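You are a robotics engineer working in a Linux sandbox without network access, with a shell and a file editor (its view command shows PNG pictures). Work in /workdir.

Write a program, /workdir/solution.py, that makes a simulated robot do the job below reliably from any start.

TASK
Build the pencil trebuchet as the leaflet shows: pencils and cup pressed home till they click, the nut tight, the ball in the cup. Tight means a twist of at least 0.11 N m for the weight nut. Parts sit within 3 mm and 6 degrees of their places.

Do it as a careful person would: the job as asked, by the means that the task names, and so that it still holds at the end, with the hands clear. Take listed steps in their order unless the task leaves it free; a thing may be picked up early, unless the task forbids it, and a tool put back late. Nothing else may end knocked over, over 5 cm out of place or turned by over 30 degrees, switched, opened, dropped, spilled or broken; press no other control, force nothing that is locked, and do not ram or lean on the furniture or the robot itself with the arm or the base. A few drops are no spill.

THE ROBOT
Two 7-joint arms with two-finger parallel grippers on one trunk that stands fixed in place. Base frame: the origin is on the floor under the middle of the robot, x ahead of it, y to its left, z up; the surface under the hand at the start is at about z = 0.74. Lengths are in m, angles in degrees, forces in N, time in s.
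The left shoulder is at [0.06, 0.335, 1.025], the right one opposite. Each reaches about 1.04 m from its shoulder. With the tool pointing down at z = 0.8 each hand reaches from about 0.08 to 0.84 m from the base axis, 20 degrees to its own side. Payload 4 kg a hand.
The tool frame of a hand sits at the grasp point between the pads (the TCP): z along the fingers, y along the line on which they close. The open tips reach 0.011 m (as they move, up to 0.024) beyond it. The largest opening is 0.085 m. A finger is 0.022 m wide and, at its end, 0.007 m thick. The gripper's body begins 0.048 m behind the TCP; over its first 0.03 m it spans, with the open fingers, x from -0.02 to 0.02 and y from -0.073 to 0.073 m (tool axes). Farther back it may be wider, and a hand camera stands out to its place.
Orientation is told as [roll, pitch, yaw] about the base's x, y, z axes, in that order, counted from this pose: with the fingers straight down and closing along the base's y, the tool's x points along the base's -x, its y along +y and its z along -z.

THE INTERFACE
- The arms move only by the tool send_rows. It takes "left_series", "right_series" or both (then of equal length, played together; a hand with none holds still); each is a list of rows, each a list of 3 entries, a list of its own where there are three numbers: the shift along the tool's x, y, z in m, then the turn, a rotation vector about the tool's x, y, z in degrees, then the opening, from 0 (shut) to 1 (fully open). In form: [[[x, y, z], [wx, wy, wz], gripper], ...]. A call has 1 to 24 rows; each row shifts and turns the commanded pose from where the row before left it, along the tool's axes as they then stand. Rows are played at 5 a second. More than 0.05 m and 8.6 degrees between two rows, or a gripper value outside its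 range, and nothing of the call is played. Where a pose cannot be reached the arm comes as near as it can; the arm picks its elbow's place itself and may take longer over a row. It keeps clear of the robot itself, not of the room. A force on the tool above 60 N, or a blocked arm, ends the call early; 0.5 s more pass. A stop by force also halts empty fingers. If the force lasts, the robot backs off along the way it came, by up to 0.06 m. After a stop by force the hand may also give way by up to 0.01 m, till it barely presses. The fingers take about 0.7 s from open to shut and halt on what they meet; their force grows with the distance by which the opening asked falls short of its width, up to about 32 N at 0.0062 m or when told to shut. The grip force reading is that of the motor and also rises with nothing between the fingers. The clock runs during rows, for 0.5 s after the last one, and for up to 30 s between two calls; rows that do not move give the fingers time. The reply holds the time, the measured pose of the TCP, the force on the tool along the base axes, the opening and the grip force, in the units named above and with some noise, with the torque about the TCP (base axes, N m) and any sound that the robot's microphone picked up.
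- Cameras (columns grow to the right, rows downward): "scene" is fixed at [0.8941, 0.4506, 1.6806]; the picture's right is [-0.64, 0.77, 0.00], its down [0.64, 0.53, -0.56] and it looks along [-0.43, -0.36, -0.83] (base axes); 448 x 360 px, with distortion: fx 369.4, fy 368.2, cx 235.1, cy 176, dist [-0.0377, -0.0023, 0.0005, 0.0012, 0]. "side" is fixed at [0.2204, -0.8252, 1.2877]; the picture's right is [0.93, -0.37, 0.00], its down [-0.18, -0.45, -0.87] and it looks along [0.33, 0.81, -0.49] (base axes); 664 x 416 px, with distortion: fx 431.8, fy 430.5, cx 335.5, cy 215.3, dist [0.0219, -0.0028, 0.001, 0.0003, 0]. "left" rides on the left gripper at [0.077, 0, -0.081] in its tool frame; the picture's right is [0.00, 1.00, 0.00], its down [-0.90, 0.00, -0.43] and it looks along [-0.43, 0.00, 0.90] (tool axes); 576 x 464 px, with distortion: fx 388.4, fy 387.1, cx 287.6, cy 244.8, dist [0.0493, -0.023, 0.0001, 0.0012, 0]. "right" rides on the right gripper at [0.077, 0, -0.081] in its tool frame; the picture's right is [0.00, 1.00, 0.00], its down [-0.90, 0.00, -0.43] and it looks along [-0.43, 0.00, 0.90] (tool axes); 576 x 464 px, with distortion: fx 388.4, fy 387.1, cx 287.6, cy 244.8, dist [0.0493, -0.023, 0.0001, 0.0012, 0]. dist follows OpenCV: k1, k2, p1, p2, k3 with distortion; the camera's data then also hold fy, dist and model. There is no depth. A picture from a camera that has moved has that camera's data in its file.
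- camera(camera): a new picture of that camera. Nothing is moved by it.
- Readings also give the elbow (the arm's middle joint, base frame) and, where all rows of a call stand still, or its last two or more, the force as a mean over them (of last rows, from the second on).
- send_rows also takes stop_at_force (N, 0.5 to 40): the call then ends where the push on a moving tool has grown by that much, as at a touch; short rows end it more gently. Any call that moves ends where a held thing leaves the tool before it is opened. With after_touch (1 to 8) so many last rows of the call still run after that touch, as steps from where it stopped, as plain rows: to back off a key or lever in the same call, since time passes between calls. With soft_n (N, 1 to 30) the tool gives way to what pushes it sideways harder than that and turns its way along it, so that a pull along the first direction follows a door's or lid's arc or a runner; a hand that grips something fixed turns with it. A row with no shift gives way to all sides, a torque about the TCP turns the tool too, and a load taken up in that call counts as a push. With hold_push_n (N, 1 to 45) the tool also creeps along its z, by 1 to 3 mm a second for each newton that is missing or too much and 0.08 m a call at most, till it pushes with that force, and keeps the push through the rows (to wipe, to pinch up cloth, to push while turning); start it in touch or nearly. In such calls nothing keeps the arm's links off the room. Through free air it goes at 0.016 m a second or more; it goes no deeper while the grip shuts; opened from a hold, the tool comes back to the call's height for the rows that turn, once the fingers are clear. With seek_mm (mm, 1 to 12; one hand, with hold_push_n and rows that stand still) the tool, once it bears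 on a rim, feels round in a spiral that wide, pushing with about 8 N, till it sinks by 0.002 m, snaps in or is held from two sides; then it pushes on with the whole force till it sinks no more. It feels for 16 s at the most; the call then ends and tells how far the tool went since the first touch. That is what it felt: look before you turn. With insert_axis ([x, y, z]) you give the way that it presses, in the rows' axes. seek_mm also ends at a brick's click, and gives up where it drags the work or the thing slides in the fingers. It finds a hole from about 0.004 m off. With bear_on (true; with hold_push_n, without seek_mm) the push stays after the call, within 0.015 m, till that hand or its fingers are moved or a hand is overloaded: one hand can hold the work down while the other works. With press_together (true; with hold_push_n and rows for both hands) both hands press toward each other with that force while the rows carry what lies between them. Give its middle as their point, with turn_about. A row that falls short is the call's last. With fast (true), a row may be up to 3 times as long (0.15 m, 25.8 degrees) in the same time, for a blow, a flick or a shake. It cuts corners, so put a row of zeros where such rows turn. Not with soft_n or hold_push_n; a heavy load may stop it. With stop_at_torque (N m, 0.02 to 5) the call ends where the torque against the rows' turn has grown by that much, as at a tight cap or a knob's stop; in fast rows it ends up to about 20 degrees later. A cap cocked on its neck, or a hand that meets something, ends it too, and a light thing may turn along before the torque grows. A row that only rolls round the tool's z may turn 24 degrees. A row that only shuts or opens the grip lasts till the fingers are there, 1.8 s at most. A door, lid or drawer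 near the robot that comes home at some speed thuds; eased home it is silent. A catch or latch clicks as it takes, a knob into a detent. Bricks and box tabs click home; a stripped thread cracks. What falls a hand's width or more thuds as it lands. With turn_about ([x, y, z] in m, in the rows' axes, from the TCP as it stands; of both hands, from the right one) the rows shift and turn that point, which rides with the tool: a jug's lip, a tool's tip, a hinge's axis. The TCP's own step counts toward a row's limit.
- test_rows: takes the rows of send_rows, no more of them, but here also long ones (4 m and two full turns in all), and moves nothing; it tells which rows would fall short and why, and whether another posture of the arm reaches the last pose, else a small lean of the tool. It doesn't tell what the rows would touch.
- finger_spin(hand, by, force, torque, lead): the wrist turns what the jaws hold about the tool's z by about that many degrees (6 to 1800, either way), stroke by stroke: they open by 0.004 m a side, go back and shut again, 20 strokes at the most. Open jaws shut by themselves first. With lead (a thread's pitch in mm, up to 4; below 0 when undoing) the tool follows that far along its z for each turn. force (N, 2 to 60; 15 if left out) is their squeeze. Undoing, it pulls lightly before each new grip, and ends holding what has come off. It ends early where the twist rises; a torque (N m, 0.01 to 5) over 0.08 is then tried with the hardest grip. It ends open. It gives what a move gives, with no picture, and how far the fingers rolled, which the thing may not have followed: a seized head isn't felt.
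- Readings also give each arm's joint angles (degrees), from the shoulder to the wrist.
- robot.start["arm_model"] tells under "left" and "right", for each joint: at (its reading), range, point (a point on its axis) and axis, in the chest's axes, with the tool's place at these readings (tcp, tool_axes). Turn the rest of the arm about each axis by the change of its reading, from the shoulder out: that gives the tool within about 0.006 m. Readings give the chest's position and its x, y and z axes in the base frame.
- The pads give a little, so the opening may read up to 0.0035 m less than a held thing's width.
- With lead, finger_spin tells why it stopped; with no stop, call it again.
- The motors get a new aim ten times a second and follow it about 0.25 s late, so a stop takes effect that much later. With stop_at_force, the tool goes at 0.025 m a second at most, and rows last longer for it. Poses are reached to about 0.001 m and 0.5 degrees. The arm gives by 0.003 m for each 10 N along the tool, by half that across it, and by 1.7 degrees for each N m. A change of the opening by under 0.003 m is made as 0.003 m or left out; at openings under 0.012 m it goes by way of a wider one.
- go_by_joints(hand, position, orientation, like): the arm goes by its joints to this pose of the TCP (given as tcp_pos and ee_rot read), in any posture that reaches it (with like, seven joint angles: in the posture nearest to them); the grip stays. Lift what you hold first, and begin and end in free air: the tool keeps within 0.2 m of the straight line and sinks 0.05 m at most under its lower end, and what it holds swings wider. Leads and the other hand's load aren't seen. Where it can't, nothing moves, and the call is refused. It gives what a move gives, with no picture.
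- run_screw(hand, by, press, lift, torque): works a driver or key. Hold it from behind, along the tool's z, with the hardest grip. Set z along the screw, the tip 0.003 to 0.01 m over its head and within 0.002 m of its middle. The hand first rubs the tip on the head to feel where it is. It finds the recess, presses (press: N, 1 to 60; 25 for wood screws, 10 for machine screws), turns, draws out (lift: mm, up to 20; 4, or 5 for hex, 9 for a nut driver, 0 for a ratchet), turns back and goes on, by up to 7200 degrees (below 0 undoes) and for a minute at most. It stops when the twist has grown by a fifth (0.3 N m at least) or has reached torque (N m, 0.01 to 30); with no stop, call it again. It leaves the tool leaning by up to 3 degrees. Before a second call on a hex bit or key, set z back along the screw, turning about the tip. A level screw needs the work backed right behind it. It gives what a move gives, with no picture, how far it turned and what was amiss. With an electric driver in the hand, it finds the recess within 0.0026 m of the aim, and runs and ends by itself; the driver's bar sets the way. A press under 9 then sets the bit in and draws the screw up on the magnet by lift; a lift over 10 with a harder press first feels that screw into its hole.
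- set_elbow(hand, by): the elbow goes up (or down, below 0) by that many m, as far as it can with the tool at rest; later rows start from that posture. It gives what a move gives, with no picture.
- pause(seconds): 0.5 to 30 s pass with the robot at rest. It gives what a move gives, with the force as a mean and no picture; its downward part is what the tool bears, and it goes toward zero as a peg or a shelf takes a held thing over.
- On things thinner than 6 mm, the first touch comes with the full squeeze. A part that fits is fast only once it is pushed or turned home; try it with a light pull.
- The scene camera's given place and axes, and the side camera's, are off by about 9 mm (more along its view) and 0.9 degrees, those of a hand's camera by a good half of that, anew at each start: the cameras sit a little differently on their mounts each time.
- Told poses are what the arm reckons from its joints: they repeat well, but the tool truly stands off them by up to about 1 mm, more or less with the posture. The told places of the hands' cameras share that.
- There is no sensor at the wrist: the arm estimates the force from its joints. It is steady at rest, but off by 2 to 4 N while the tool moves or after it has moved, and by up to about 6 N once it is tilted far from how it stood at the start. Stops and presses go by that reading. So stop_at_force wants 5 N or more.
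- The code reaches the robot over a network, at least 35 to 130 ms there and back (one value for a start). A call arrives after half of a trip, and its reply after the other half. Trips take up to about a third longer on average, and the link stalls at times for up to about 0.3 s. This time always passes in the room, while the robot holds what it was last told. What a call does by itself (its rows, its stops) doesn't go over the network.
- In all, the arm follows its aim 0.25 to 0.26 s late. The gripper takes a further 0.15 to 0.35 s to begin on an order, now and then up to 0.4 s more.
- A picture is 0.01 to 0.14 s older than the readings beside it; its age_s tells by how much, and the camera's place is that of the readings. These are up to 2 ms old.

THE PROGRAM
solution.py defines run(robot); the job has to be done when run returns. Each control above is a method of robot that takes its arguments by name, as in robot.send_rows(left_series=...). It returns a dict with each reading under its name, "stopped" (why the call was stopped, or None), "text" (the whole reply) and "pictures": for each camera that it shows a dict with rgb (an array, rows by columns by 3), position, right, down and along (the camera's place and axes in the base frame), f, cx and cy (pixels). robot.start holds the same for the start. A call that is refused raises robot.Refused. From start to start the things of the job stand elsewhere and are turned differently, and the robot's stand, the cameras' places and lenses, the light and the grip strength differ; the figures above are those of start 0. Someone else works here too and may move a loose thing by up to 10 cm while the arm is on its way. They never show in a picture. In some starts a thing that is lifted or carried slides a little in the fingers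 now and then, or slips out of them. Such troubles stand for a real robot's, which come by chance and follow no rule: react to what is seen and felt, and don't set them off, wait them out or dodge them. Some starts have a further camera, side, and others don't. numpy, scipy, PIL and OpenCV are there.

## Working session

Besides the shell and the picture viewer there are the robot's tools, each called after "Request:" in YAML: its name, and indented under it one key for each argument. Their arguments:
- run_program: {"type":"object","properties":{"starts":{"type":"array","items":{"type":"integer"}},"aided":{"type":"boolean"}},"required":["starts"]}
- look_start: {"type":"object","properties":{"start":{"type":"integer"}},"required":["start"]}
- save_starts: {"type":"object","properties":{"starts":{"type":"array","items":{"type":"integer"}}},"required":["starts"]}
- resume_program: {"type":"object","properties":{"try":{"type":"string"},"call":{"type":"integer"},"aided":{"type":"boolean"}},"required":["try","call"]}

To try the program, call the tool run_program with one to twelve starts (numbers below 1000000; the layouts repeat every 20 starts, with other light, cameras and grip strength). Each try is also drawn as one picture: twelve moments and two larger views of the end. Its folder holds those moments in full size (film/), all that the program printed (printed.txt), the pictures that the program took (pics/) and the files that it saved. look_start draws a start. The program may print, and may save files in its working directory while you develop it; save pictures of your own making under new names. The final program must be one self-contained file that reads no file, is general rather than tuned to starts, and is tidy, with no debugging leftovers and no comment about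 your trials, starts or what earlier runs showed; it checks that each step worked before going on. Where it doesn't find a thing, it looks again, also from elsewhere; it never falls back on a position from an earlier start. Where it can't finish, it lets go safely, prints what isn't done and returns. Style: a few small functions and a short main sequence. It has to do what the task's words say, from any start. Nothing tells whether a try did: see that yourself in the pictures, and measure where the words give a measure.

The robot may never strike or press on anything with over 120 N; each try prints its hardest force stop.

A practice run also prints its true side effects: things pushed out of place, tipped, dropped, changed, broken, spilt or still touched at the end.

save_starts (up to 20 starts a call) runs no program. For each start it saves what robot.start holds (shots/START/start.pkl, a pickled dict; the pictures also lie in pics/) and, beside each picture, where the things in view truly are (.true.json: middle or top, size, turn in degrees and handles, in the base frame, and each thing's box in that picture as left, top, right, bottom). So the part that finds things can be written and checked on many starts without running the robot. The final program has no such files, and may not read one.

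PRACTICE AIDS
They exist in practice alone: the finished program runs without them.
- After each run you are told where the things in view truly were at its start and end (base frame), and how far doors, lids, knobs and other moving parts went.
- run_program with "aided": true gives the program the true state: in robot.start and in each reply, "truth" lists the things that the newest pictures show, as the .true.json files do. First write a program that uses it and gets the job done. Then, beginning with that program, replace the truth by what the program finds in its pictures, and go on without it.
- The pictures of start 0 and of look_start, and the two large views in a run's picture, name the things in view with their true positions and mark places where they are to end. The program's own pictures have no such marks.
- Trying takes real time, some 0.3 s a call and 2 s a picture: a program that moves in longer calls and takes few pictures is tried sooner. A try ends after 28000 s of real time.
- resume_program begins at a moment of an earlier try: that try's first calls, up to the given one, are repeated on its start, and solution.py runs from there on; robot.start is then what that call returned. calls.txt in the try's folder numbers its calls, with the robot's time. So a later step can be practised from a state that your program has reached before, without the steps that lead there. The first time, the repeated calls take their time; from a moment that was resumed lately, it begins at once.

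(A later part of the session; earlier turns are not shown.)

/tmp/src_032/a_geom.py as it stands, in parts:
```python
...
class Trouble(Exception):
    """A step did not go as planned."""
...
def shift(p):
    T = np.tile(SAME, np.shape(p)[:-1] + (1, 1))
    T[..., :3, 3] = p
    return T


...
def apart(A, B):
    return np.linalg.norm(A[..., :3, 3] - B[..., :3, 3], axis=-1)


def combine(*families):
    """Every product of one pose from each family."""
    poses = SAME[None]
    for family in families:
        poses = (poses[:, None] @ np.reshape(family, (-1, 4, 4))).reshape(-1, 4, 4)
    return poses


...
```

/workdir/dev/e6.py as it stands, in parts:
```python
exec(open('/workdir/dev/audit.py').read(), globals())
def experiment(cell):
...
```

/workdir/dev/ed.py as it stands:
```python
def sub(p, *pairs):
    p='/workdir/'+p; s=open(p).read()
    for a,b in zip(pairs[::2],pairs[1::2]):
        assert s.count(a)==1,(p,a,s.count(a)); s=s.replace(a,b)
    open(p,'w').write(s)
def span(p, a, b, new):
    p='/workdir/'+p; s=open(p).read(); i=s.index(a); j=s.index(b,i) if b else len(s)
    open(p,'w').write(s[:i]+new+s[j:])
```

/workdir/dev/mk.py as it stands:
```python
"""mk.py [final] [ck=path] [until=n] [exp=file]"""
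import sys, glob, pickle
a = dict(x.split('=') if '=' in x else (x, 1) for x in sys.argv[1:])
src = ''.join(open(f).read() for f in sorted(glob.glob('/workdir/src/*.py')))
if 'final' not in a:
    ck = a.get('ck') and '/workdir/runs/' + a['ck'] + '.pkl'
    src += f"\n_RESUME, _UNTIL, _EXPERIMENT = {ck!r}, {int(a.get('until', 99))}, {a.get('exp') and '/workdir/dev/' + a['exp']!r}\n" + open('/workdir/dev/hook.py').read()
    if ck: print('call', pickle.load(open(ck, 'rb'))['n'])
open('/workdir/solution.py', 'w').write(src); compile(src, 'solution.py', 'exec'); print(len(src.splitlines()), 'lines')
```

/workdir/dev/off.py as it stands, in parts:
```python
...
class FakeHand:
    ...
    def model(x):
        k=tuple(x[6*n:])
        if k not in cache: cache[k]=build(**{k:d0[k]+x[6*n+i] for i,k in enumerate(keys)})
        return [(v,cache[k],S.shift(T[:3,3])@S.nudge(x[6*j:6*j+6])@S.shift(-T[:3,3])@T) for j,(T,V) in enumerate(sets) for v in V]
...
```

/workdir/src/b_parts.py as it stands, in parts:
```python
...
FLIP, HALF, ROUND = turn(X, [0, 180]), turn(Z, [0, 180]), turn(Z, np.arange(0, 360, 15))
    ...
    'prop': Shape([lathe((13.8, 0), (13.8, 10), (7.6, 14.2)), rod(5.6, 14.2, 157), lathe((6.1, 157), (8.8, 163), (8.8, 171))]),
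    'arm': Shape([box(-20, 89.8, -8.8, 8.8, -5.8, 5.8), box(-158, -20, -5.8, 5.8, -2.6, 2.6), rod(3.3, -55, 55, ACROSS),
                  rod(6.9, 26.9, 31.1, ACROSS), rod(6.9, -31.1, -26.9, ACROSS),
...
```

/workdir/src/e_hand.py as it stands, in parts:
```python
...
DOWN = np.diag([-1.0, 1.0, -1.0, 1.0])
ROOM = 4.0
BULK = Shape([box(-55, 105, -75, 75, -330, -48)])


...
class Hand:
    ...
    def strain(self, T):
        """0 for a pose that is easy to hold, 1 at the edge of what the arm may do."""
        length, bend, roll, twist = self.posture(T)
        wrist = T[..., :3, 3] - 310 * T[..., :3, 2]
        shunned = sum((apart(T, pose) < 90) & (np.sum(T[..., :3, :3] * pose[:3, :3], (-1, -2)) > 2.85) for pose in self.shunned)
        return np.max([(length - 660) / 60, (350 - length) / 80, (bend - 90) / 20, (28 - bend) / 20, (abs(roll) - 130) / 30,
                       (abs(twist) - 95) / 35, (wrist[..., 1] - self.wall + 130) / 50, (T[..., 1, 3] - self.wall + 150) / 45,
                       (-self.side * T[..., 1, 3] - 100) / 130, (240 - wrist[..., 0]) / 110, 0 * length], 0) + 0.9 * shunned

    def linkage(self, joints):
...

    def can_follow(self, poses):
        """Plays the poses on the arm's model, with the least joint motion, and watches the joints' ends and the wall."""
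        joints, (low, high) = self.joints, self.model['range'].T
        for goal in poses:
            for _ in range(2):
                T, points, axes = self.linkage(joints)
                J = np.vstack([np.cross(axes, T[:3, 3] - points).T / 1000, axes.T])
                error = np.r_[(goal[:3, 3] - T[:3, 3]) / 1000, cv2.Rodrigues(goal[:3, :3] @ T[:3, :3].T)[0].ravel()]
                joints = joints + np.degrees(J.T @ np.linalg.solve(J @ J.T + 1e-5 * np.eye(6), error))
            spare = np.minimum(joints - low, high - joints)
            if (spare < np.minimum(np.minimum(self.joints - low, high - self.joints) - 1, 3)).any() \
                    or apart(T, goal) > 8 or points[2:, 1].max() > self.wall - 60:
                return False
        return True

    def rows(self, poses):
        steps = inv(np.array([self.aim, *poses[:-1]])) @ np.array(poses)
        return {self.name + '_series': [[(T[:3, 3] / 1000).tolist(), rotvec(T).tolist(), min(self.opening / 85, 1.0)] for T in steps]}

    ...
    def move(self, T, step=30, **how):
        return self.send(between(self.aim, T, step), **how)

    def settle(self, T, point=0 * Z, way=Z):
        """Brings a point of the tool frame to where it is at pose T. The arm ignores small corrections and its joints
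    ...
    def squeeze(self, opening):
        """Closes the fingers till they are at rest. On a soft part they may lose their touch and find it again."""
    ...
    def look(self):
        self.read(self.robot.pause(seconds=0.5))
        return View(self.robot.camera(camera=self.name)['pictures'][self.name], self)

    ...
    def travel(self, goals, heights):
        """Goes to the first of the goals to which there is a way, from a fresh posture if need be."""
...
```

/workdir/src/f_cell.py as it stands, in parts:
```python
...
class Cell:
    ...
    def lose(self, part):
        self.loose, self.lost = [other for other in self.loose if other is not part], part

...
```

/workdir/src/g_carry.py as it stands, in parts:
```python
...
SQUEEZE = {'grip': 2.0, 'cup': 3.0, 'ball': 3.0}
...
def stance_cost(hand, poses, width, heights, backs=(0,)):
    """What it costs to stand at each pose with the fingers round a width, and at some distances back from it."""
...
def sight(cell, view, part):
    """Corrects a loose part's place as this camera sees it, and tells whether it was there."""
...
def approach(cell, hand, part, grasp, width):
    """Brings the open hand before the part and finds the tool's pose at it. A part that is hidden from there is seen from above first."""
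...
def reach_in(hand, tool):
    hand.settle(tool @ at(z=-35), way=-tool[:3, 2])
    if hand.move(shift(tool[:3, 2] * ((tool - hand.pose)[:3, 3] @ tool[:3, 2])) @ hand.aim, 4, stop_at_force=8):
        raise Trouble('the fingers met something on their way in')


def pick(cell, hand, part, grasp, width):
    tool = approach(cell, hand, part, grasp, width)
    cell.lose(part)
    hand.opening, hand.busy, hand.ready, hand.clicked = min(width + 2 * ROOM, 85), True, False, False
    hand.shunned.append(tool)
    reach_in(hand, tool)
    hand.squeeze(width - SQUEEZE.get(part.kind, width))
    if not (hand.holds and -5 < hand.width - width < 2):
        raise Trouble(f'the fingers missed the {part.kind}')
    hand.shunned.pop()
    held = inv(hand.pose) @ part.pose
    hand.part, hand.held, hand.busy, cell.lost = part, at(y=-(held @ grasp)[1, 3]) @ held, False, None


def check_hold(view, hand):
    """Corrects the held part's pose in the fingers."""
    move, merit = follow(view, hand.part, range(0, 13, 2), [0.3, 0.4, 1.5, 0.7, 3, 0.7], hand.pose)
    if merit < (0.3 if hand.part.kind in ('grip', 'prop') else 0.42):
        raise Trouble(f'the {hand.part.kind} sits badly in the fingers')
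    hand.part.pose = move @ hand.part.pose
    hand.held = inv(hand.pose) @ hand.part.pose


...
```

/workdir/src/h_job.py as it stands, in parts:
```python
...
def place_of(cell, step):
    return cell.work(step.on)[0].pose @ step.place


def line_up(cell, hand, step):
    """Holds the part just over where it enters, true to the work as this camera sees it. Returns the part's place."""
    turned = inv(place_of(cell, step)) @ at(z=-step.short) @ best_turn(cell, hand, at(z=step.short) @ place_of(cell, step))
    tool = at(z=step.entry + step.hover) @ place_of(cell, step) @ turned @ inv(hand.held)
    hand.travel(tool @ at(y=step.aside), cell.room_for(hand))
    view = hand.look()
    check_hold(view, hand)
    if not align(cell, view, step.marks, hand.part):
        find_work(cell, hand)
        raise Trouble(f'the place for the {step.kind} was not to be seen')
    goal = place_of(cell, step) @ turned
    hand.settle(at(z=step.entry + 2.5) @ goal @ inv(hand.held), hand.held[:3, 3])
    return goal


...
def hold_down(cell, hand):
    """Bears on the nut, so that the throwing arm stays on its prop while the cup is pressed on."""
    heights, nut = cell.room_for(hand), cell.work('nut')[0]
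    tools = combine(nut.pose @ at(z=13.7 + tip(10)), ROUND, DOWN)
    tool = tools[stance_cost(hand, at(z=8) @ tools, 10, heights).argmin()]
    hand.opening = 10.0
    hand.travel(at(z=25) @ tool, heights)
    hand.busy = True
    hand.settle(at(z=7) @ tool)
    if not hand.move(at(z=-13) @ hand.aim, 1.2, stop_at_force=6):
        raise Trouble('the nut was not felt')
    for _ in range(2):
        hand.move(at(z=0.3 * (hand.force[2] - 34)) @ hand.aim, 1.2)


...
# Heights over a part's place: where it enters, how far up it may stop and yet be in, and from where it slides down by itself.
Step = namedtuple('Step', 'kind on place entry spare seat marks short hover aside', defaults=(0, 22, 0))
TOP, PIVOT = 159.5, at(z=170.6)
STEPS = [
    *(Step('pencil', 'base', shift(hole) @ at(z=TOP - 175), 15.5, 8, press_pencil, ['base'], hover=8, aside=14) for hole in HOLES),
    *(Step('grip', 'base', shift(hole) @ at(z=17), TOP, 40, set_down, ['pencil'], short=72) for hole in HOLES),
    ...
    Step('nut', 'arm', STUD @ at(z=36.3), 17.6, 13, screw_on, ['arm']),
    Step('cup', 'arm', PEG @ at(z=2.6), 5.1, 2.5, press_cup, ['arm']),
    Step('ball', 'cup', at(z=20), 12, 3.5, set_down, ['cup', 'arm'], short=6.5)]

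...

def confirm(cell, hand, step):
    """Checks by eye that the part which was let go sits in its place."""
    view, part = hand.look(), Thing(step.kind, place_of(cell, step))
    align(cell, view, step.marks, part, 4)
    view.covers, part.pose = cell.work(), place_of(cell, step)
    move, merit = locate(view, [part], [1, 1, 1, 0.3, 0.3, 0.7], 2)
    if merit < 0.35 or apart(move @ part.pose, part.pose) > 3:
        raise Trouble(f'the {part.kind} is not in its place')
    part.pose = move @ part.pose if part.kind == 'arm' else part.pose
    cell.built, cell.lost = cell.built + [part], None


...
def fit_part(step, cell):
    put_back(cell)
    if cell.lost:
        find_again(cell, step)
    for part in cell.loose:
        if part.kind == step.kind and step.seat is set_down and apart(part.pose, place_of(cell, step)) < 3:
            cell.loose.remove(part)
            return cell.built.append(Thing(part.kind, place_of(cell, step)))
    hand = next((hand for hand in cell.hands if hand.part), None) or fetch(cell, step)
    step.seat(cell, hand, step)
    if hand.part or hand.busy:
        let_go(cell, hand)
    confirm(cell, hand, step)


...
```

View /tmp/m.png

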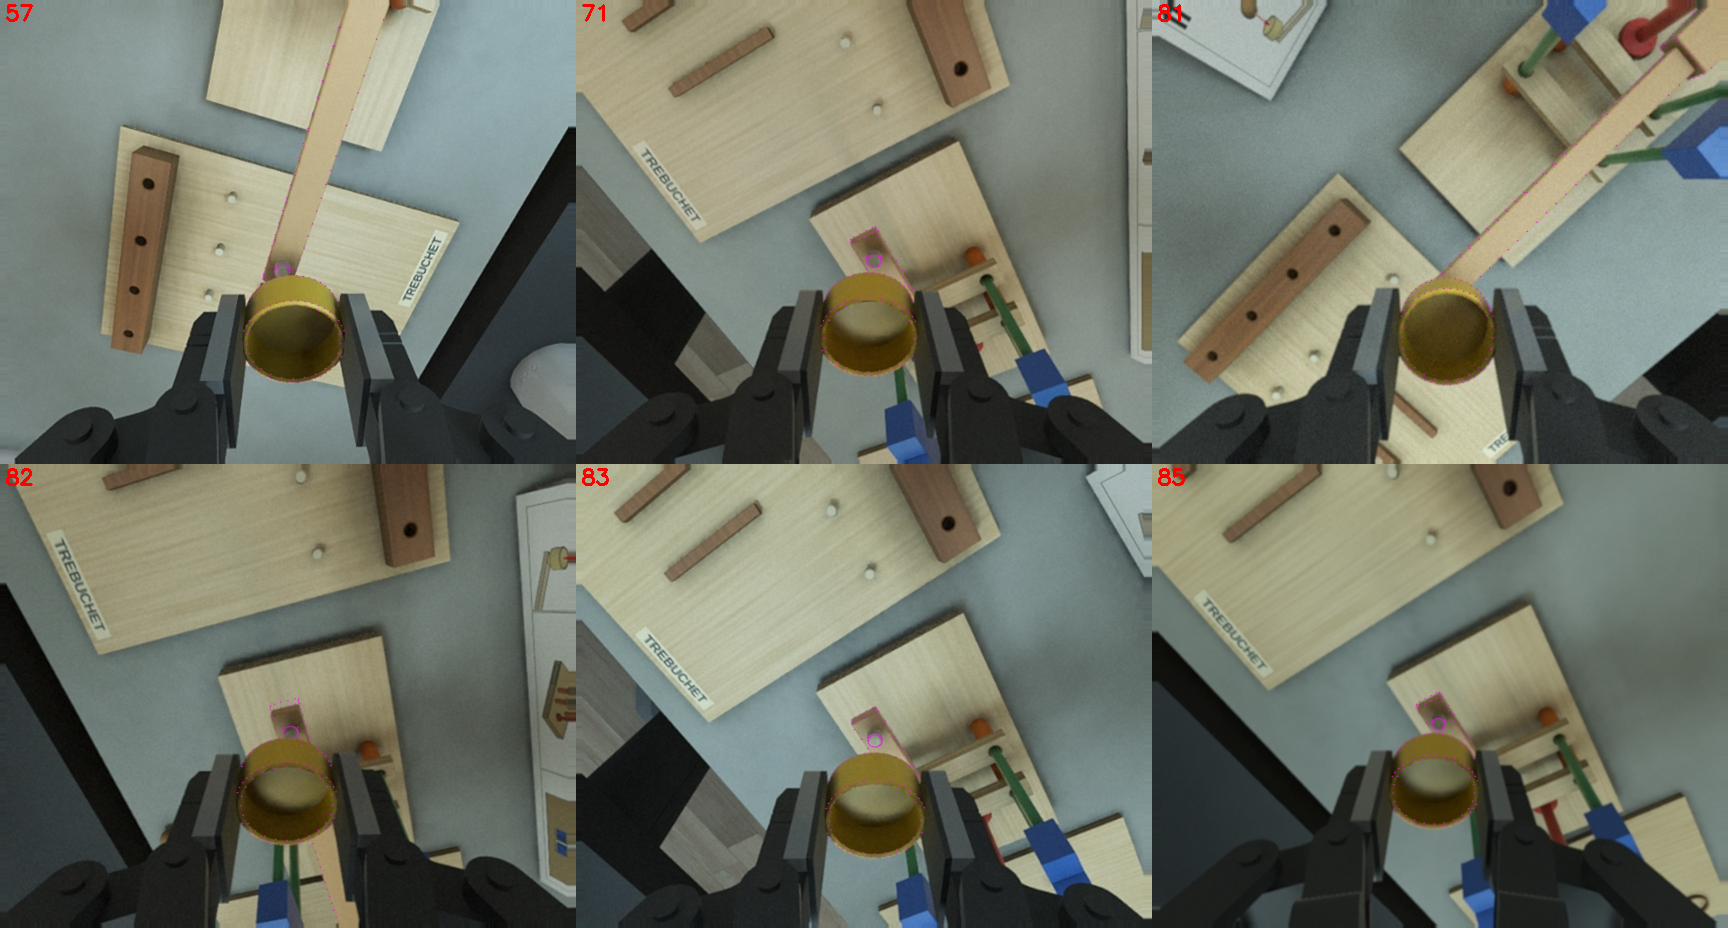

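```bash
cd /workdir/dev; cat > /tmp/e.py <<'E'
import sys; sys.path.insert(0,'/workdir/dev')
from ed import *
sub('src/e_hand.py','(abs(roll) - 130) / 30','(abs(roll) - 120) / 30')
span('src/e_hand.py','    def can_follow','    def rows','''    def can_follow(self, poses):
        """Plays the poses on the arm's model, with the least joint motion, and watches the joints' ends and the wall."""
        joints, (low, high) = self.joints, self.model['range'].T
        spare = np.minimum(np.minimum(joints - low, high - joints) - 1, 3)
        wall = np.maximum(self.wall - GIRTH, self.linkage(joints)[1][:, 1] + 2)
        for goal in poses:
            for _ in range(2):
                T, points, axes = self.linkage(joints)
                J = np.vstack([np.cross(axes, T[:3, 3] - points).T / 1000, axes.T])
                error = np.r_[(goal[:3, 3] - T[:3, 3]) / 1000, cv2.Rodrigues(goal[:3, :3] @ T[:3, :3].T)[0].ravel()]
                joints = joints + np.degrees(J.T @ np.linalg.solve(J @ J.T + 1e-5 * np.eye(6), error))
            if (np.minimum(joints - low, high - joints) < spare).any() or apart(T, goal) > 8 or (points[:, 1] > wall).any():
                return False
        return True

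''')
sub('src/e_hand.py','ROOM = 4.0\n','ROOM = 4.0\nGIRTH = np.array([0, 0, 60, 85, 60, 60, 60])\n')
sub('src/b_parts.py','box(-158, -20,','box(-157.4, -20,')
sub('src/g_carry.py','''    hand.squeeze(width - SQUEEZE.get(part.kind, width))
    if not (hand.holds and''','''    for opening in (hand.opening, None):
        hand.squeeze(width - SQUEEZE.get(part.kind, width))
        if opening and not hand.holds:
            hand.squeeze(opening)
    if not (hand.holds and''')
sub('src/h_job.py','tool @ at(y=step.aside)','tool @ shift(step.aside)',
 "defaults=(0, 22, 0))","defaults=(0, 22, 0 * X))",
 "hover=8, aside=14)","hover=8, aside=14 * Y)",
 "press_cup, ['arm']),","press_cup, ['arm'], aside=-28 * X),",
 "set_down, ['cup', 'arm'], short=6.5)]","set_down, ['cup'], short=6.5, aside=-28 * X)]",
 '''    tools = combine(nut.pose @ at(z=13.7 + tip(10)), ROUND, DOWN)
    tool = tools[stance_cost(hand, at(z=8) @ tools, 10, heights).argmin()]
    hand.opening = 10.0
    hand.travel(at(z=25) @ tool, heights)
    hand.busy = True
    hand.settle(at(z=7) @ tool)
''','''    stances = combine(at(z=21.7 + tip(10)), ROUND, DOWN)
    stance = stances[stance_cost(hand, nut.pose @ stances, 10, heights).argmin()]
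    hand.opening = 10.0
    hand.travel(at(z=25) @ nut.pose @ stance, heights)
    hand.busy = True
    sight(cell, hand.look(), nut)
    hand.settle(nut.pose @ stance)
''',"hand.move(at(z=-13) @ hand.aim, 1.2, stop_at_force=6)","hand.move(at(z=-14) @ hand.aim, 1.2, stop_at_force=6)",
 '''def confirm(cell''','''def sits(pose, place):
    off = (pose - place)[:3, 3]
    return np.linalg.norm(off[:2]) < 4.5 and abs(off[2]) < 2.5


def confirm(cell''',
 '''[1, 1, 1, 0.3, 0.3, 0.7], 2)
    if merit < 0.35 or apart(move @ part.pose, part.pose) > 3:''','''[1, 1, 1, 0.3, 0.3, 0.7], 3)
    if merit < 0.35 or not sits(move @ part.pose, part.pose):''',
 "apart(part.pose, place_of(cell, step)) < 3:","sits(part.pose, place_of(cell, step)):")
E
python3 /tmp/e.py; grep -n "left the tool" ../runs/03[4-8]*/log.txt | cut -c1-260 | head -20
```

```text
../runs/034_start54/log.txt:180:[273] send l1 [469.9 196.3 793.8] r[-0.1 0. -112.5] F[1.1 0.8 -0.3] w16.0 g1.0 | stopped in row 1 (left hand): the held thing left the tool; the commanded pose is now the measured one
../runs/034_start54/log.txt:234:[349] send r1 [705.1 -74.9 786. ] r[-0.4 15. 151. ] F[-0.7 -0.7 1.8] w15.6 g0.1 | stopped in row 1 (right hand): the held thing left the tool; the commanded pose is now the measured one
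../runs/034_start55/log.txt:182:[277] send l1 [575.9 -12.2 785.1] r[0. 0. 124.8] F[-1.6 0. 2.4] w14.1 g0.2 | stopped in row 1 (left hand): the held thing left the tool; the commanded pose is now the measured one
../runs/034_start55/log.txt:270:[397] send l1 [319.4 160.3 784.8] r[0. 0.1 4.5] F[-2.8 -0.8 -0.3] w16.5 g0.5 | stopped in row 1 (left hand): the held thing left the tool; the commanded pose is now the measured one
../runs/034_start55/log.txt:667:[907] send r13 [464.6 -49.7 1018.4] r[-0.1 -0.4 120.6] F[1.4 -1.9 -1.7] w7.9 g0.2 q[46 27 19 78 -9 77 -86] | stopped in row 7 (right hand): the held thing left the tool; the commanded pose is now the measured one
../runs/034_start56/log.txt:664:[936] send r17 [634.2 -23.4 886.7] r[0.4 0. -132.6] F[2.1 2.1 0.6] w0.0 g27.3 q[24 55 -10 48 9 77 15] | stopped in row 8 (right hand): the held thing left the tool; the commanded pose is now the measured one
../runs/034_start58/log.txt:183:[276] send l1 [528.6 344.1 793.7] r[0.1 0.3 -151.1] F[1.1 -1. -2.3] w23.5 g0.1 | stopped in row 1 (left hand): the held thing left the tool; the commanded pose is now the measured one
../runs/034_start58/log.txt:242:[357] send r1 [424.6 4.4 784.1] r[-0.1 -0.1 178.1] F[1. -0.5 0.4] w15.6 g1.4 | stopped in row 1 (right hand): the held thing left the tool; the commanded pose is now the measured one
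../runs/034_start59/log.txt:178:[272] send r1 [282.3 127.4 784.9] r[0.3 -0.3 -147.2] F[-0.8 2.1 1.9] w16.8 g0.7 | stopped in row 1 (right hand): the held thing left the tool; the commanded pose is now the measured one
../runs/034_start59/log.txt:207:[312] send l1 [334.7 320.4 796. ] r[-0.3 -15.2 -145.5] F[0.3 -1.6 -0.7] w14.5 g0.5 | stopped in row 1 (left hand): the held thing left the tool; the commanded pose is now the measured one
../runs/034_start59/log.txt:237:[352] send l1 [747.3 280.6 786.7] r[-0.2 -15. -73.2] F[-0.9 -1.5 -0.5] w14.7 g3.2 | stopped in row 1 (left hand): the held thing left the tool; the commanded pose is now the measured one
../runs/034_start59/log.txt:267:[392] send l1 [318.7 383.3 796. ] r[0.1 -15.2 -162. ] F[-0.6 -2.4 -1. ] w14.7 g1.7 | stopped in row 1 (left hand): the held thing left the tool; the commanded pose is now the measured one
../runs/034_start59/log.txt:709:[961] send r13 [465.5 -46.3 1018. ] r[-0.3 -0.2 131.2] F[-0.1 1.4 1. ] w8.7 g0.0 q[44 27 16 78 -8 76 -77] | stopped in row 8 (right hand): the held thing left the tool; the commanded pose is now the measured one
../runs/034_start70/log.txt:189:[282] send l1 [512.3 306.4 793.7] r[-0.2 -0.2 -108.2] F[0.1 -0.8 1.2] w23.6 g0.1 | stopped in row 1 (left hand): the held thing left the tool; the commanded pose is now the measured one
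../runs/034_start70/log.txt:192:[284] send l1 [512.3 306.4 793.8] r[-0.2 -0.2 -108.2] F[-0.2 -0.5 1.1] w15.2 g3.9 | stopped in row 1 (left hand): the held thing left the tool; the commanded pose is now the measured one
../runs/034_start70/log.txt:553:[761] send r22 [743.6 -191.5 836.4] r[0.3 14.8 -156.4] F[-0.1 0.2 0.4] w0.0 g29.1 q[15 54 12 63 -17 50 24] | stopped in row 7 (right hand): the held thing left the tool; the commanded pose is now the measured one
../runs/038_start57/log.txt:206:[311] send r1 [242.5 156.8 784.3] r[-0.2 -0.1 -151.1] F[-1.1 -0.4 -2.1] w16.6 g0.1 | stopped in row 1 (right hand): the held thing left the tool; the commanded pose is now the measured one
../runs/038_start57/log.txt:236:[351] send r1 [516.3 21.2 784.9] r[0. 0.1 151.9] F[-0.1 1.8 0.6] w16.6 g0.1 | stopped in row 1 (right hand): the held thing left the tool; the commanded pose is now the measured one
../runs/038_start57/log.txt:267:[394] send r1 [254.4 225.2 794. ] r[0. 0. -148.] F[-1.3 2.3 -1.8] w16.6 g0.0 | stopped in row 1 (right hand): the held thing left the tool; the commanded pose is now the measured one
../runs/038_start71/log.txt:205:[309] send l1 [644.6 244.6 793.2] r[0.2 0.1 -178.6] F[-0.7 -0.5 2.1] w22.0 g2.1 | stopped in row 1 (left hand): the held thing left the tool; the commanded pose is now the measured one
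```

```bash
cd /workdir/runs; grep -B3 -A6 "row 1 (right hand): the held thing left" 038_start57/log.txt | cut -c1-170; grep -h TROUBLE 038*/log.txt | sed 's/.*TROUBLE//' | sort | uniq -c
```

```text
[308] send r5 [240.5 155.8 817.9] r[-0.2 -0.1 -151.1] F[0.5 -0.3 0. ] w24.5 g0.0 | 
[309] send r4 [242.9 156.8 820. ] r[-0.2 -0.1 -151.1] F[0.9 0.5 -0.4] w24.5 g0.1 | 
[310] send r9 force=8 [243.4 157.3 784.4] r[-0.2 -0.1 -151.1] F[-0.7 1.1 -1. ] w24.5 g0.0 | 
[311] send r1 [242.5 156.8 784.3] r[-0.2 -0.1 -151.1] F[-1.1 -0.4 -2.1] w16.6 g0.1 | stopped in row 1 (right hand): the held thing left the tool; the commanded pose is no
[311] TROUBLE a part slipped in the fingers
[312] send r1 [242.5 156.8 784.3] r[-0.2 -0.1 -151.1] F[-1.4 -0.4 -2. ] w14.4 g4.4 | 
[313] send r1 [242.5 156.8 784.3] r[-0.2 -0.1 -151.1] F[-1.1 -0.5 -2.2] w14.4 g3.7 | 
[315] send r13 [456.1 45.3 987.7] r[-0.4 0. -135.4] F[-0.5 1.4 -0.3] w14.4 g4.0 q[36 36 -13 68 8 77 -4] | 
[317] follow 0317_r grip 1 merit 0.53 at [456. 45.8 960.1] d [-0.1 0. -0. ] rot [-1.1 1.4 0. ]
[317] locate 0317_r pencil 4 merit 0.66 at [414.6 21.9 833.7] d [-0.3 -0.5 0.2] rot [-0. -0. 0.]
--
[348] send r4 [516.2 21. 819.4] r[0. 0.1 151.9] F[0.7 2.5 -0.5] w24.1 g0.0 | 
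[349] send r4 [516.2 21.6 819.9] r[0. 0.1 152. ] F[0. 2.2 0.5] w24.1 g0.0 | 
[350] send r9 force=8 [516.1 21.2 783.9] r[0. 0.1 151.9] F[-0.6 1.6 0.9] w24.1 g0.0 | 
[351] send r1 [516.3 21.2 784.9] r[0. 0.1 151.9] F[-0.1 1.8 0.6] w16.6 g0.1 | stopped in row 1 (right hand): the held thing left the tool; the commanded pose is now the m
[351] TROUBLE a part slipped in the fingers
[352] send r1 [516.3 21.2 785. ] r[0. 0.1 151.9] F[-0.3 2. 0.5] w14.4 g4.7 | 
[353] send r1 [516.3 21.2 785. ] r[0. 0.1 151.9] F[-0.2 2. 0.6] w14.4 g4.4 | 
[355] send r19 [371.9 -1.7 988.6] r[0.1 -0.1 180. ] F[-1.2 -1.1 -0.6] w14.4 g3.4 q[52 22 9 89 -4 69 -43] | 
[357] follow 0357_r grip 1 merit 0.51 at [372.3 -1.8 960.5] d [-0.1 -0. 0.3] rot [0. 1.8 -0. ]
[357] locate 0357_r pencil 4 merit 0.69 at [414.9 22.2 833.7] d [-0. -0.3 0. ] rot [-0. 0. 0.1]
--
[391] send r4 [254.7 225.7 828.1] r[-0.1 0. -148. ] F[-0.4 2. 0.7] w24.1 g0.0 | 
[392] send r9 force=8 [254.2 224.8 793.6] r[0. -0.1 -148. ] F[-1.3 1.3 -2. ] w24.1 g0.0 | 
[393] send r1 [254.5 225.1 794.5] r[0. 0. -147.9] F[-1. 1.9 -1. ] w12.2 g31.0 | 
[394] send r1 [254.4 225.2 794. ] r[0. 0. -148.] F[-1.3 2.3 -1.8] w16.6 g0.0 | stopped in row 1 (right hand): the held thing left the tool; the commanded pose is now the 
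[394] TROUBLE a part slipped in the fingers
[395] send r1 [254.4 225.2 794. ] r[0. 0. -148.] F[-1. 2.2 -1.7] w14.8 g3.9 | 
[396] send r1 [254.4 225.2 794.1] r[0. 0. -148.] F[-1.2 2.1 -1.7] w14.8 g3.8 | 
[398] send r14 [456.7 -2.3 988.4] r[0.1 -0.1 -134.8] F[-1.8 0.9 -1.2] w14.8 g4.0 q[37 31 -5 76 2 74 4] | 
[400] follow 0400_r grip 1 merit 0.50 at [456.5 -1.9 959.8] d [-0.1 -0. -0.2] rot [-1. 1. -0.]
[400] locate 0400_r pencil 4 merit 0.78 at [414.9 22.1 833.7] d [-0.1 -0.3 0. ] rot [-0. 0. -0.1]
     27  a part slipped in the fingers
      1  the ball is not in its place
      2  the fingers missed the grip
      1  the left arm was held up
      3  the place for the ball was not to be seen
      1  the place for the cup was not to be seen
```

```bash
cd /workdir/runs; grep -B7 -A2 "fingers missed the grip" 038*/log.txt | cut -d/ -f2- | cut -c1-200
```

```text
log.txt-[338] locate 0338_l grip 1 merit 0.86 at [525.3 220. 766. ] d [-0. 0.2 -0. ] rot [-0. -0. 0.1]
log.txt-[339] send l5 [524.8 220.5 835.8] r[0. -0.1 -151.3] F[-1.3 -1.8 -2.1] w23.9 g0.1 | 
log.txt-[340] send l4 [525.2 220.2 835.8] r[0. 0. -151.3] F[-0.6 -2.3 0.5] w23.9 g0.0 | 
log.txt-[341] send l9 force=8 [525. 219.8 800.3] r[0. -0.1 -151.3] F[0.8 -1.5 0.6] w23.9 g0.0 | 
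log.txt-[342] send l1 [525.2 219.9 799.5] r[0. 0. -151.2] F[0.3 -2. -0.4] w15.5 g0.0 | stopped in row 1 (left hand): the held thing left the tool; the commanded pose is now the measured one
log.txt-[342] TROUBLE a part slipped in the fingers
log.txt-[343] send l1 [525.1 219.9 799.5] r[0. 0. -151.2] F[0.3 -2.1 -0.4] w15.5 g0.1 | 
log.txt:[343] TROUBLE the fingers missed the grip
log.txt-[344] send l1 [525.1 219.9 799.5] r[0. 0. -151.2] F[0.3 -2.1 -0.4] w25.7 g0.0 | 
log.txt-[345] send l1 [525.1 219.9 799.5] r[0. 0. -151.2] F[0.3 -2.1 -0.4] w25.7 g0.2 | 
--
log.txt-[300] send l1 [596.3 379.4 784.9] r[0.1 0.1 -151.3] F[1.3 0.6 1.4] w14.0 g8.9 | 
log.txt-[301] send l1 [596.3 379.4 785.1] r[0. 0.1 -151.3] F[1.4 0.7 1.8] w14.9 g0.2 | stopped in row 1 (left hand): the held thing left the tool; the commanded pose is now the measured one
log.txt-[301] TROUBLE a part slipped in the fingers
log.txt-[302] send l1 [596.4 379.3 785.2] r[0.1 0.1 -151.3] F[1.6 0.7 2. ] w11.6 g24.0 | 
log.txt-[303] send l1 [596.2 379.3 785.2] r[0. 0.1 -151.3] F[1.5 0.6 2. ] w12.4 g18.9 | 
log.txt-[304] send l1 [596.2 379.3 785.2] r[0. 0.1 -151.3] F[1.6 0.5 1.8] w15.9 g0.1 | stopped in row 1 (left hand): the held thing left the tool; the commanded pose is now the measured one
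log.txt-[304] TROUBLE a part slipped in the fingers
log.txt:[304] TROUBLE the fingers missed the grip
log.txt-[305] send l1 [596.2 379.3 785.2] r[0. 0.1 -151.3] F[1.7 0.5 1.8] w25.9 g0.0 | 
log.txt-[306] send l1 [596.2 379.3 785.2] r[0. 0.1 -151.3] F[1.6 0.5 1.8] w25.9 g0.2 | 
```

```bash
cd /workdir/dev; cat > /tmp/e.py <<'E'
import sys; sys.path.insert(0,'/workdir/dev')
from ed import *
span('src/g_carry.py','def pick(','def check_hold','''def close_on(hand, kind, width):
    for _ in range(3):
        hand.squeeze(width - SQUEEZE.get(kind, width))
        if hand.holds and -5 < hand.width - width < 2:
            return
        hand.squeeze(width + 2 * ROOM)
    raise Trouble(f'the fingers missed the {kind}')


def pick(cell, hand, part, grasp, width):
    tool = approach(cell, hand, part, grasp, width)
    cell.lose(part)
    hand.opening, hand.busy, hand.ready, hand.clicked = width + 2 * ROOM, True, False, False
    hand.shunned.append(tool)
    reach_in(hand, tool)
    close_on(hand, part.kind, width)
    hand.shunned.pop()
    held = inv(hand.pose) @ part.pose
    hand.part, hand.held, hand.busy, cell.lost = part, at(y=-(held @ grasp)[1, 3]) @ held, False, None


''')
E
python3 /tmp/e.py; python3 mk.py; time python3 t_plan.py 038_start81 038_start83 038_start71 2>&1 | tail -30
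```

```text
1567 lines
038_start81
   grip l17(0.0) >15(0.0)[623. 285.]t90 l45(0.0)@[623. 285.] >45(0.1)[703. 325.]t0 l0(0.0) >>0(0.0) 6s
   block l10(0.6)@[329. 397.] >>0(0.4) 0s
   centre [(np.float64(0.9), 'right', [22.0, 0.0, 19.0])]
038_start83
   pencil l0(0.0) >>0(0.6) 0s
   grip l15(0.0) >15(0.0)[700. 426.]t90 l45(0.0)@[700. 426.] >45(0.1)[700. 426.]t0 l0(0.0) >>0(0.5) 4s
   block l15(0.7)@[797. 284.] >>15(0.0) 0s
   cup r4(0.0) >0(0.0)[400. -94.]t0 l0(0.0) >>0(0.0) 1s
   centre [(np.float64(0.9), 'right', [22.0, 0.0, 19.0])]
038_start71
   grip r46(0.5)@[675. 169.] >45(0.1)[674. 128.]t180 l0(0.0) >>0(0.0) 2s
   weight r23(0.0)@[ 369. -246.] >>0(0.0) 0s
   centre [(np.float64(0.9), 'right', [22.0, 0.0, 19.0])]
real	0m30.952s
user	0m29.947s
sys	0m1.148s
```

Request:
run_program:
  starts: [80,84,86,87,88,89]

```text
start 80: the program ran to its end; ended at 1620 s after 984 calls; force stops 0; side effects: none; picture: runs/041_start80/film.png
truly, at the start (base frame, m): trebuchet base middle [0.521, 0.041, 0.751], turned -89.0 degrees; pencil grip middle [0.389, 0.226, 0.766], turned -56.0 degrees; pencil grip middle [0.34, 0.142, 0.757], turned 161.0 degrees; pencil grip middle [0.316, 0.202, 0.757], turned 176.0 degrees; pencil grip middle [0.48, 0.436, 0.757], turned 170.0 degrees; cross brace middle [0.488, 0.328, 0.762], turned 0.0 degrees; bearing block middle [0.652, 0.129, 0.759], turned 4.0 degrees; cross brace middle [0.433, 0.328, 0.762], turned 0.0 degrees; bearing block middle [0.397, -0.06, 0.759], turned 68.0 degrees; red prop middle [0.61, -0.323, 0.835], turned -90.0 degrees; throwing arm middle [0.496, -0.193, 0.79], turned 0.0 degrees; steel weight middle [0.403, -0.407, 0.744], turned 69.0 degrees; steel weight middle [0.615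, -0.155, 0.753], turned 89.0 degrees; steel weight middle [0.329, -0.051, 0.744], turned -77.0 degrees; cork ball middle [0.41, 0.063, 0.751], turned 79.0 degrees; green pencil middle [0.615, 0.376, 0.838], turned -90.0 degrees
truly, at the end (base frame, m): trebuchet base middle [0.521, 0.041, 0.751], turned -89.0 degrees; pencil grip middle [0.563, 0.065, 0.779], turned -19.0 degrees; pencil grip middle [0.48, 0.016, 0.779], turned 164.0 degrees; pencil grip middle [0.564, 0.018, 0.779], turned 153.0 degrees; pencil grip middle [0.479, 0.064, 0.779], turned 78.0 degrees; cross brace middle [0.522, 0.017, 0.801], turned 91.0 degrees; bearing block middle [0.564, 0.042, 0.923], turned -88.0 degrees; cross brace middle [0.522, 0.064, 0.801], turned 91.0 degrees; bearing block middle [0.479, 0.039, 0.923], turned 92.0 degrees; red prop middle [0.523, -0.029, 0.841], turned -61.0 degrees; throwing arm middle [0.52, 0.075, 0.955], turned -88.0 degrees; steel weight middle [0.524, -0.029, 0.955], turned 122.0 degrees; steel weight middle [0.524, -0.029, 0.946], turned 107.0 degrees; steel weight middle [0.523, -0.029, 0.964], turned -64.0 degrees; cork ball middle [0.514, 0.19, 0.955], turned 122.0 degrees; green pencil middle [0.564, 0.017, 0.834], turned -119.0 degrees
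The trebuchet is built.
step 20 calls 984 t 1620.0 cpu 111

start 84: the program ran to its end; ended at 1639 s after 966 calls; force stops 0; side effects: none; picture: runs/041_start84/film.png
truly, at the start (base frame, m): trebuchet base middle [0.415, 0.072, 0.751], turned -90.0 degrees; pencil grip middle [0.263, 0.361, 0.766], turned -115.0 degrees; pencil grip middle [0.247, 0.44, 0.766], turned 102.0 degrees; pencil grip middle [0.255, 0.055, 0.757], turned -110.0 degrees; pencil grip middle [0.652, 0.439, 0.757], turned 163.0 degrees; cross brace middle [0.369, 0.377, 0.762], turned 2.0 degrees; bearing block middle [0.234, 0.218, 0.766], turned 82.0 degrees; cross brace middle [0.314, 0.375, 0.762], turned 2.0 degrees; bearing block middle [0.31, 0.158, 0.759], turned -75.0 degrees; red prop middle [0.51, -0.273, 0.835], turned -90.0 degrees; throwing arm middle [0.396, -0.143, 0.79], turned 0.0 degrees; steel weight middle [0.482, -0.1, 0.753], turned 41.0 degrees; steel weight middle [0.444, -0.237, 0.753], turned 76.0 degrees; steel weight middle [0.391, -0.382, 0.744], turned -37.0 degrees; cork ball middle [0.217, -0.017, 0.751], turned -154.0 degrees; green pencil middle [0.494, 0.431, 0.838], turned -88.0 degrees
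truly, at the end (base frame, m): trebuchet base middle [0.415, 0.072, 0.751], turned -90.0 degrees; pencil grip middle [0.457, 0.048, 0.779], turned -140.0 degrees; pencil grip middle [0.373, 0.049, 0.779], turned 46.0 degrees; pencil grip middle [0.373, 0.097, 0.779], turned -162.0 degrees; pencil grip middle [0.457, 0.096, 0.779], turned 105.0 degrees; cross brace middle [0.416, 0.049, 0.801], turned 90.0 degrees; bearing block middle [0.373, 0.073, 0.923], turned 90.0 degrees; cross brace middle [0.415, 0.096, 0.801], turned -90.0 degrees; bearing block middle [0.457, 0.073, 0.923], turned -90.0 degrees; red prop middle [0.416, 0.002, 0.841], turned -61.0 degrees; throwing arm middle [0.414, 0.107, 0.955], turned -90.0 degrees; steel weight middle [0.414, 0.003, 0.955], turned 42.0 degrees; steel weight middle [0.414, 0.003, 0.946], turned 101.0 degrees; steel weight middle [0.414, 0.003, 0.964], turned 17.0 degrees; cork ball middle [0.413, 0.223, 0.955], turned -108.0 degrees; green pencil middle [0.457, 0.048, 0.834], turned -135.0 degrees
The trebuchet is built.
step 20 calls 966 t 1639.2 cpu 106

start 86: the program ran to its end; ended at 1899 s after 1176 calls; force stops 0; side effects: none; picture: runs/041_start86/film.png
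truly, at the start (base frame, m): trebuchet base middle [0.572, 0.071, 0.751], turned -84.0 degrees; pencil grip middle [0.426, 0.371, 0.766], turned 61.0 degrees; pencil grip middle [0.723, 0.395, 0.757], turned 112.0 degrees; pencil grip middle [0.58, 0.488, 0.748], turned -14.0 degrees; pencil grip middle [0.444, 0.003, 0.757], turned -48.0 degrees; cross brace middle [0.524, 0.384, 0.762], turned -1.0 degrees; bearing block middle [0.421, 0.06, 0.759], turned 2.0 degrees; cross brace middle [0.469, 0.385, 0.762], turned -1.0 degrees; bearing block middle [0.456, 0.157, 0.759], turned 85.0 degrees; red prop middle [0.66, -0.273, 0.835], turned -90.0 degrees; throwing arm middle [0.546, -0.143, 0.79], turned 0.0 degrees; steel weight middle [0.519, -0.112, 0.753], turned 109.0 degrees; steel weight middle [0.8, -0.268, 0.744], turned 80.0 degrees; steel weight middle [0.59, -0.296, 0.753], turned 25.0 degrees; cork ball middle [0.368, -0.155, 0.751], turned -123.0 degrees; green pencil middle [0.651, 0.431, 0.838], turned -91.0 degrees
truly, at the end (base frame, m): trebuchet base middle [0.572, 0.071, 0.751], turned -84.0 degrees; pencil grip middle [0.611, 0.099, 0.779], turned 10.0 degrees; pencil grip middle [0.533, 0.042, 0.779], turned 34.0 degrees; pencil grip middle [0.617, 0.052, 0.779], turned 167.0 degrees; pencil grip middle [0.528, 0.09, 0.779], turned -35.0 degrees; cross brace middle [0.571, 0.095, 0.801], turned 96.0 degrees; bearing block middle [0.53, 0.066, 0.923], turned -85.0 degrees; cross brace middle [0.575, 0.047, 0.801], turned 97.0 degrees; bearing block middle [0.614, 0.075, 0.923], turned 97.0 degrees; red prop middle [0.579, 0.001, 0.841], turned -71.0 degrees; throwing arm middle [0.569, 0.104, 0.955], turned -84.0 degrees; steel weight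 middle [0.58, 0.001, 0.946], turned 125.0 degrees; steel weight middle [0.58, 0.001, 0.964], turned 110.0 degrees; steel weight middle [0.58, 0.001, 0.955], turned 55.0 degrees; cork ball middle [0.368, -0.155, 0.751], turned -123.0 degrees; green pencil middle [0.617, 0.051, 0.834], turned -129.0 degrees
Try 1 to fit the cup: the cup is not where it was.
Try 2 to fit the cup: the right arm has no way to where it should go.
Try 3 to fit the cup: the right arm has no way to where it should go.
Try 4 to fit the cup: the right arm has no way to where it should go.
Try 5 to fit the cup: the right arm has no way to where it should go.
Try 6 to fit the cup: the right arm has no way to where it should go.
Try 7 to fit the cup: the right arm has no way to where it should go.
Try 8 to fit the cup: the right arm has no way to where it should go.
Try 9 to fit the cup: the right arm has no way to where it should go.
Try 10 to fit the cup: the right arm has no way to where it should go.
Try 11 to fit the cup: the right arm has no way to where it should go.
Try 12 to fit the cup: the right arm has no way to where it should go.
Not done: fit the cup, fit the ball, centre the arm.
step 18 calls 1176 t 1898.6 cpu 125

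start 87: the program ran to its end; ended at 1649 s after 1055 calls; force stops 0; side effects: none; picture: runs/041_start87/film.png
truly, at the start (base frame, m): trebuchet base middle [0.565, 0.022, 0.751], turned -90.0 degrees; pencil grip middle [0.723, 0.118, 0.757], turned -47.0 degrees; pencil grip middle [0.679, 0.079, 0.757], turned -142.0 degrees; pencil grip middle [0.629, 0.34, 0.766], turned -153.0 degrees; pencil grip middle [0.692, 0.234, 0.766], turned 13.0 degrees; cross brace middle [0.538, 0.328, 0.762], turned 0.0 degrees; bearing block middle [0.408, 0.283, 0.768], turned 119.0 degrees; cross brace middle [0.483, 0.328, 0.762], turned 0.0 degrees; bearing block middle [0.527, 0.459, 0.759], turned -55.0 degrees; red prop middle [0.66, -0.323, 0.835], turned -90.0 degrees; throwing arm middle [0.546, -0.193, 0.79], turned 0.0 degrees; steel weight middle [0.702, -0.022, 0.744], turned 65.0 degrees; steel weight middle [0.406, -0.443, 0.744], turned -133.0 degrees; steel weight middle [0.405, -0.018, 0.744], turned -78.0 degrees; cork ball middle [0.586, -0.33, 0.76], turned -130.0 degrees; green pencil middle [0.665, 0.376, 0.838], turned -90.0 degrees
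truly, at the end (base frame, m): trebuchet base middle [0.565, 0.022, 0.751], turned -90.0 degrees; pencil grip middle [0.523, -0.002, 0.779], turned -105.0 degrees; pencil grip middle [0.608, 0.046, 0.779], turned -149.0 degrees; pencil grip middle [0.523, 0.046, 0.779], turned 176.0 degrees; pencil grip middle [0.607, -0.002, 0.779], turned 33.0 degrees; cross brace middle [0.566, 0.046, 0.801], turned 90.0 degrees; bearing block middle [0.523, 0.023, 0.923], turned 90.0 degrees; cross brace middle [0.565, -0.002, 0.801], turned 90.0 degrees; bearing block middle [0.607, 0.023, 0.923], turned -90.0 degrees; red prop middle [0.566, -0.048, 0.841], turned -61.0 degrees; throwing arm middle [0.566, 0.057, 0.956], turned -90.0 degrees; steel weight middle [0.566, -0.047, 0.964], turned 81.0 degrees; steel weight middle [0.566, -0.047, 0.955], turned -76.0 degrees; steel weight middle [0.566, -0.047, 0.946], turned -89.0 degrees; cork ball middle [0.568, 0.173, 0.955], turned 30.0 degrees; green pencil middle [0.607, -0.002, 0.834], turned -120.0 degrees
Try 1 to fit the weight: a part slipped in the fingers.
Try 1 to fit the nut: a part slipped in the fingers.
The trebuchet is built.
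step 20 calls 1055 t 1648.6 cpu 107

start 88: the program ran to its end; ended at 1681 s after 985 calls; force stops 0; side effects: none; picture: runs/041_start88/film.png
truly, at the start (base frame, m): trebuchet base middle [0.515, -0.021, 0.751], turned -87.0 degrees; pencil grip middle [0.545, 0.292, 0.766], turned 14.0 degrees; pencil grip middle [0.41, 0.101, 0.757], turned -106.0 degrees; pencil grip middle [0.641, -0.098, 0.757], turned -149.0 degrees; pencil grip middle [0.396, -0.079, 0.757], turned -51.0 degrees; cross brace middle [0.488, 0.278, 0.762], turned 0.0 degrees; bearing block middle [0.778, 0.213, 0.759], turned 3.0 degrees; cross brace middle [0.433, 0.278, 0.762], turned 0.0 degrees; bearing block middle [0.349, 0.058, 0.759], turned -87.0 degrees; red prop middle [0.61, -0.373, 0.835], turned -90.0 degrees; throwing arm middle [0.496, -0.243, 0.79], turned 0.0 degrees; steel weight middle [0.681, -0.17, 0.744], turned -91.0 degrees; steel weight middle [0.655, -0.239, 0.752], turned -120.0 degrees; steel weight middle [0.763, -0.318, 0.744], turned 33.0 degrees; cork ball middle [0.388, -0.141, 0.751], turned 124.0 degrees; green pencil middle [0.615, 0.326, 0.838], turned -90.0 degrees
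truly, at the end (base frame, m): trebuchet base middle [0.515, -0.021, 0.751], turned -87.0 degrees; pencil grip middle [0.475, -0.048, 0.779], turned -3.0 degrees; pencil grip middle [0.558, -0.043, 0.779], turned -71.0 degrees; pencil grip middle [0.556, 0.005, 0.779], turned -114.0 degrees; pencil grip middle [0.472, 0.0, 0.779], turned -17.0 degrees; cross brace middle [0.517, -0.045, 0.801], turned 93.0 degrees; bearing block middle [0.473, -0.024, 0.923], turned 94.0 degrees; cross brace middle [0.514, 0.002, 0.801], turned 93.0 degrees; bearing block middle [0.557, -0.018, 0.923], turned -86.0 degrees; red prop middle [0.52, -0.091, 0.841], turned -59.0 degrees; throwing arm middle [0.513, 0.013, 0.955], turned -86.0 degrees; steel weight middle [0.52, -0.091, 0.946], turned -78.0 degrees; steel weight middle [0.52, -0.091, 0.964], turned -95.0 degrees; steel weight middle [0.52, -0.091, 0.955], turned 62.0 degrees; cork ball middle [0.505, 0.127, 0.955], turned 160.0 degrees; green pencil middle [0.558, -0.043, 0.834], turned -132.0 degrees
Try 1 to fit the block: the left arm was held up.
Try 1 to fit the weight: the fingers missed the weight.
The trebuchet is built.
step 20 calls 985 t 1680.7 cpu 110

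start 89: the program ran to its end; ended at 560 s after 401 calls; force stops 0; side effects: none; picture: runs/041_start89/film.png
truly, at the start (base frame, m): trebuchet base middle [0.42, -0.067, 0.751], turned -89.0 degrees; pencil grip middle [0.274, 0.193, 0.766], turned 147.0 degrees; pencil grip middle [0.58, 0.206, 0.757], turned -86.0 degrees; pencil grip middle [0.558, 0.058, 0.757], turned 117.0 degrees; pencil grip middle [0.355, 0.354, 0.757], turned 4.0 degrees; cross brace middle [0.388, 0.228, 0.762], turned 0.0 degrees; bearing block middle [0.528, 0.336, 0.759], turned -174.0 degrees; cross brace middle [0.333, 0.228, 0.762], turned 0.0 degrees; bearing block middle [0.254, -0.151, 0.759], turned 99.0 degrees; red prop middle [0.5, -0.418, 0.835], turned -93.0 degrees; throwing arm middle [0.393, -0.282, 0.79], turned -3.0 degrees; steel weight middle [0.57, -0.129, 0.744], turned 8.0 degrees; steel weight middle [0.304, -0.285, 0.753], turned 87.0 degrees; steel weight middle [0.519, -0.534, 0.744], turned 16.0 degrees; cork ball middle [0.445, -0.372, 0.76], turned 7.0 degrees; green pencil middle [0.515, 0.276, 0.838], turned -90.0 degrees
truly, at the end (base frame, m): trebuchet base middle [0.42, -0.067, 0.751], turned -89.0 degrees; pencil grip middle [0.274, 0.193, 0.766], turned 147.0 degrees; pencil grip middle [0.558, 0.058, 0.757], turned 117.0 degrees; pencil grip middle [0.355, 0.354, 0.757], turned 4.0 degrees; cross brace middle [0.388, 0.228, 0.762], turned 0.0 degrees; bearing block middle [0.528, 0.336, 0.759], turned -174.0 degrees; cross brace middle [0.333, 0.228, 0.762], turned 0.0 degrees; bearing block middle [0.254, -0.151, 0.759], turned 99.0 degrees; red prop middle [0.5, -0.418, 0.835], turned -93.0 degrees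; throwing arm middle [0.393, -0.282, 0.79], turned -3.0 degrees; steel weight middle [0.57, -0.129, 0.744], turned 8.0 degrees; steel weight middle [0.304, -0.285, 0.753], turned 87.0 degrees; steel weight middle [0.519, -0.534, 0.744], turned 16.0 degrees; cork ball middle [0.445, -0.372, 0.76], turned 7.0 degrees; green pencil middle [0.378, -0.092, 0.834], turned -134.0 degrees; green pencil middle [0.461, -0.042, 0.834], turned -120.0 degrees
Try 1 to fit the pencil: a part slipped in the fingers.
Try 1 to fit the pencil: the pencil cannot be reached.
Try 2 to fit the pencil: the pencil cannot be reached.
Try 3 to fit the pencil: the pencil cannot be reached.
Try 4 to fit the pencil: the pencil cannot be reached.
Try 5 to fit the pencil: the pencil cannot be reached.
Try 6 to fit the pencil: the pencil cannot be reached.
Try 7 to fit the pencil: the pencil cannot be reached.
Try 8 to fit the pencil: the pencil cannot be reached.
Try 9 to fit the pencil: the pencil cannot be reached.
Try 10 to fit the pencil: the pencil cannot be reached.
Try 11 to fit the pencil: the pencil cannot be reached.
Try 12 to fit the pencil: the pencil cannot be reached.
Not done: fit the pencil, fit the grip, fit the grip, fit the grip, fit the grip, fit the brace, fit the brace, fit the block, fit the block, fit the prop, fit the arm, fit the weight, fit the weight, fit the weight, fit the nut, fit the cup, fit the ball, centre the arm.
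step 3 calls 401 t 560.0 cpu 115
```

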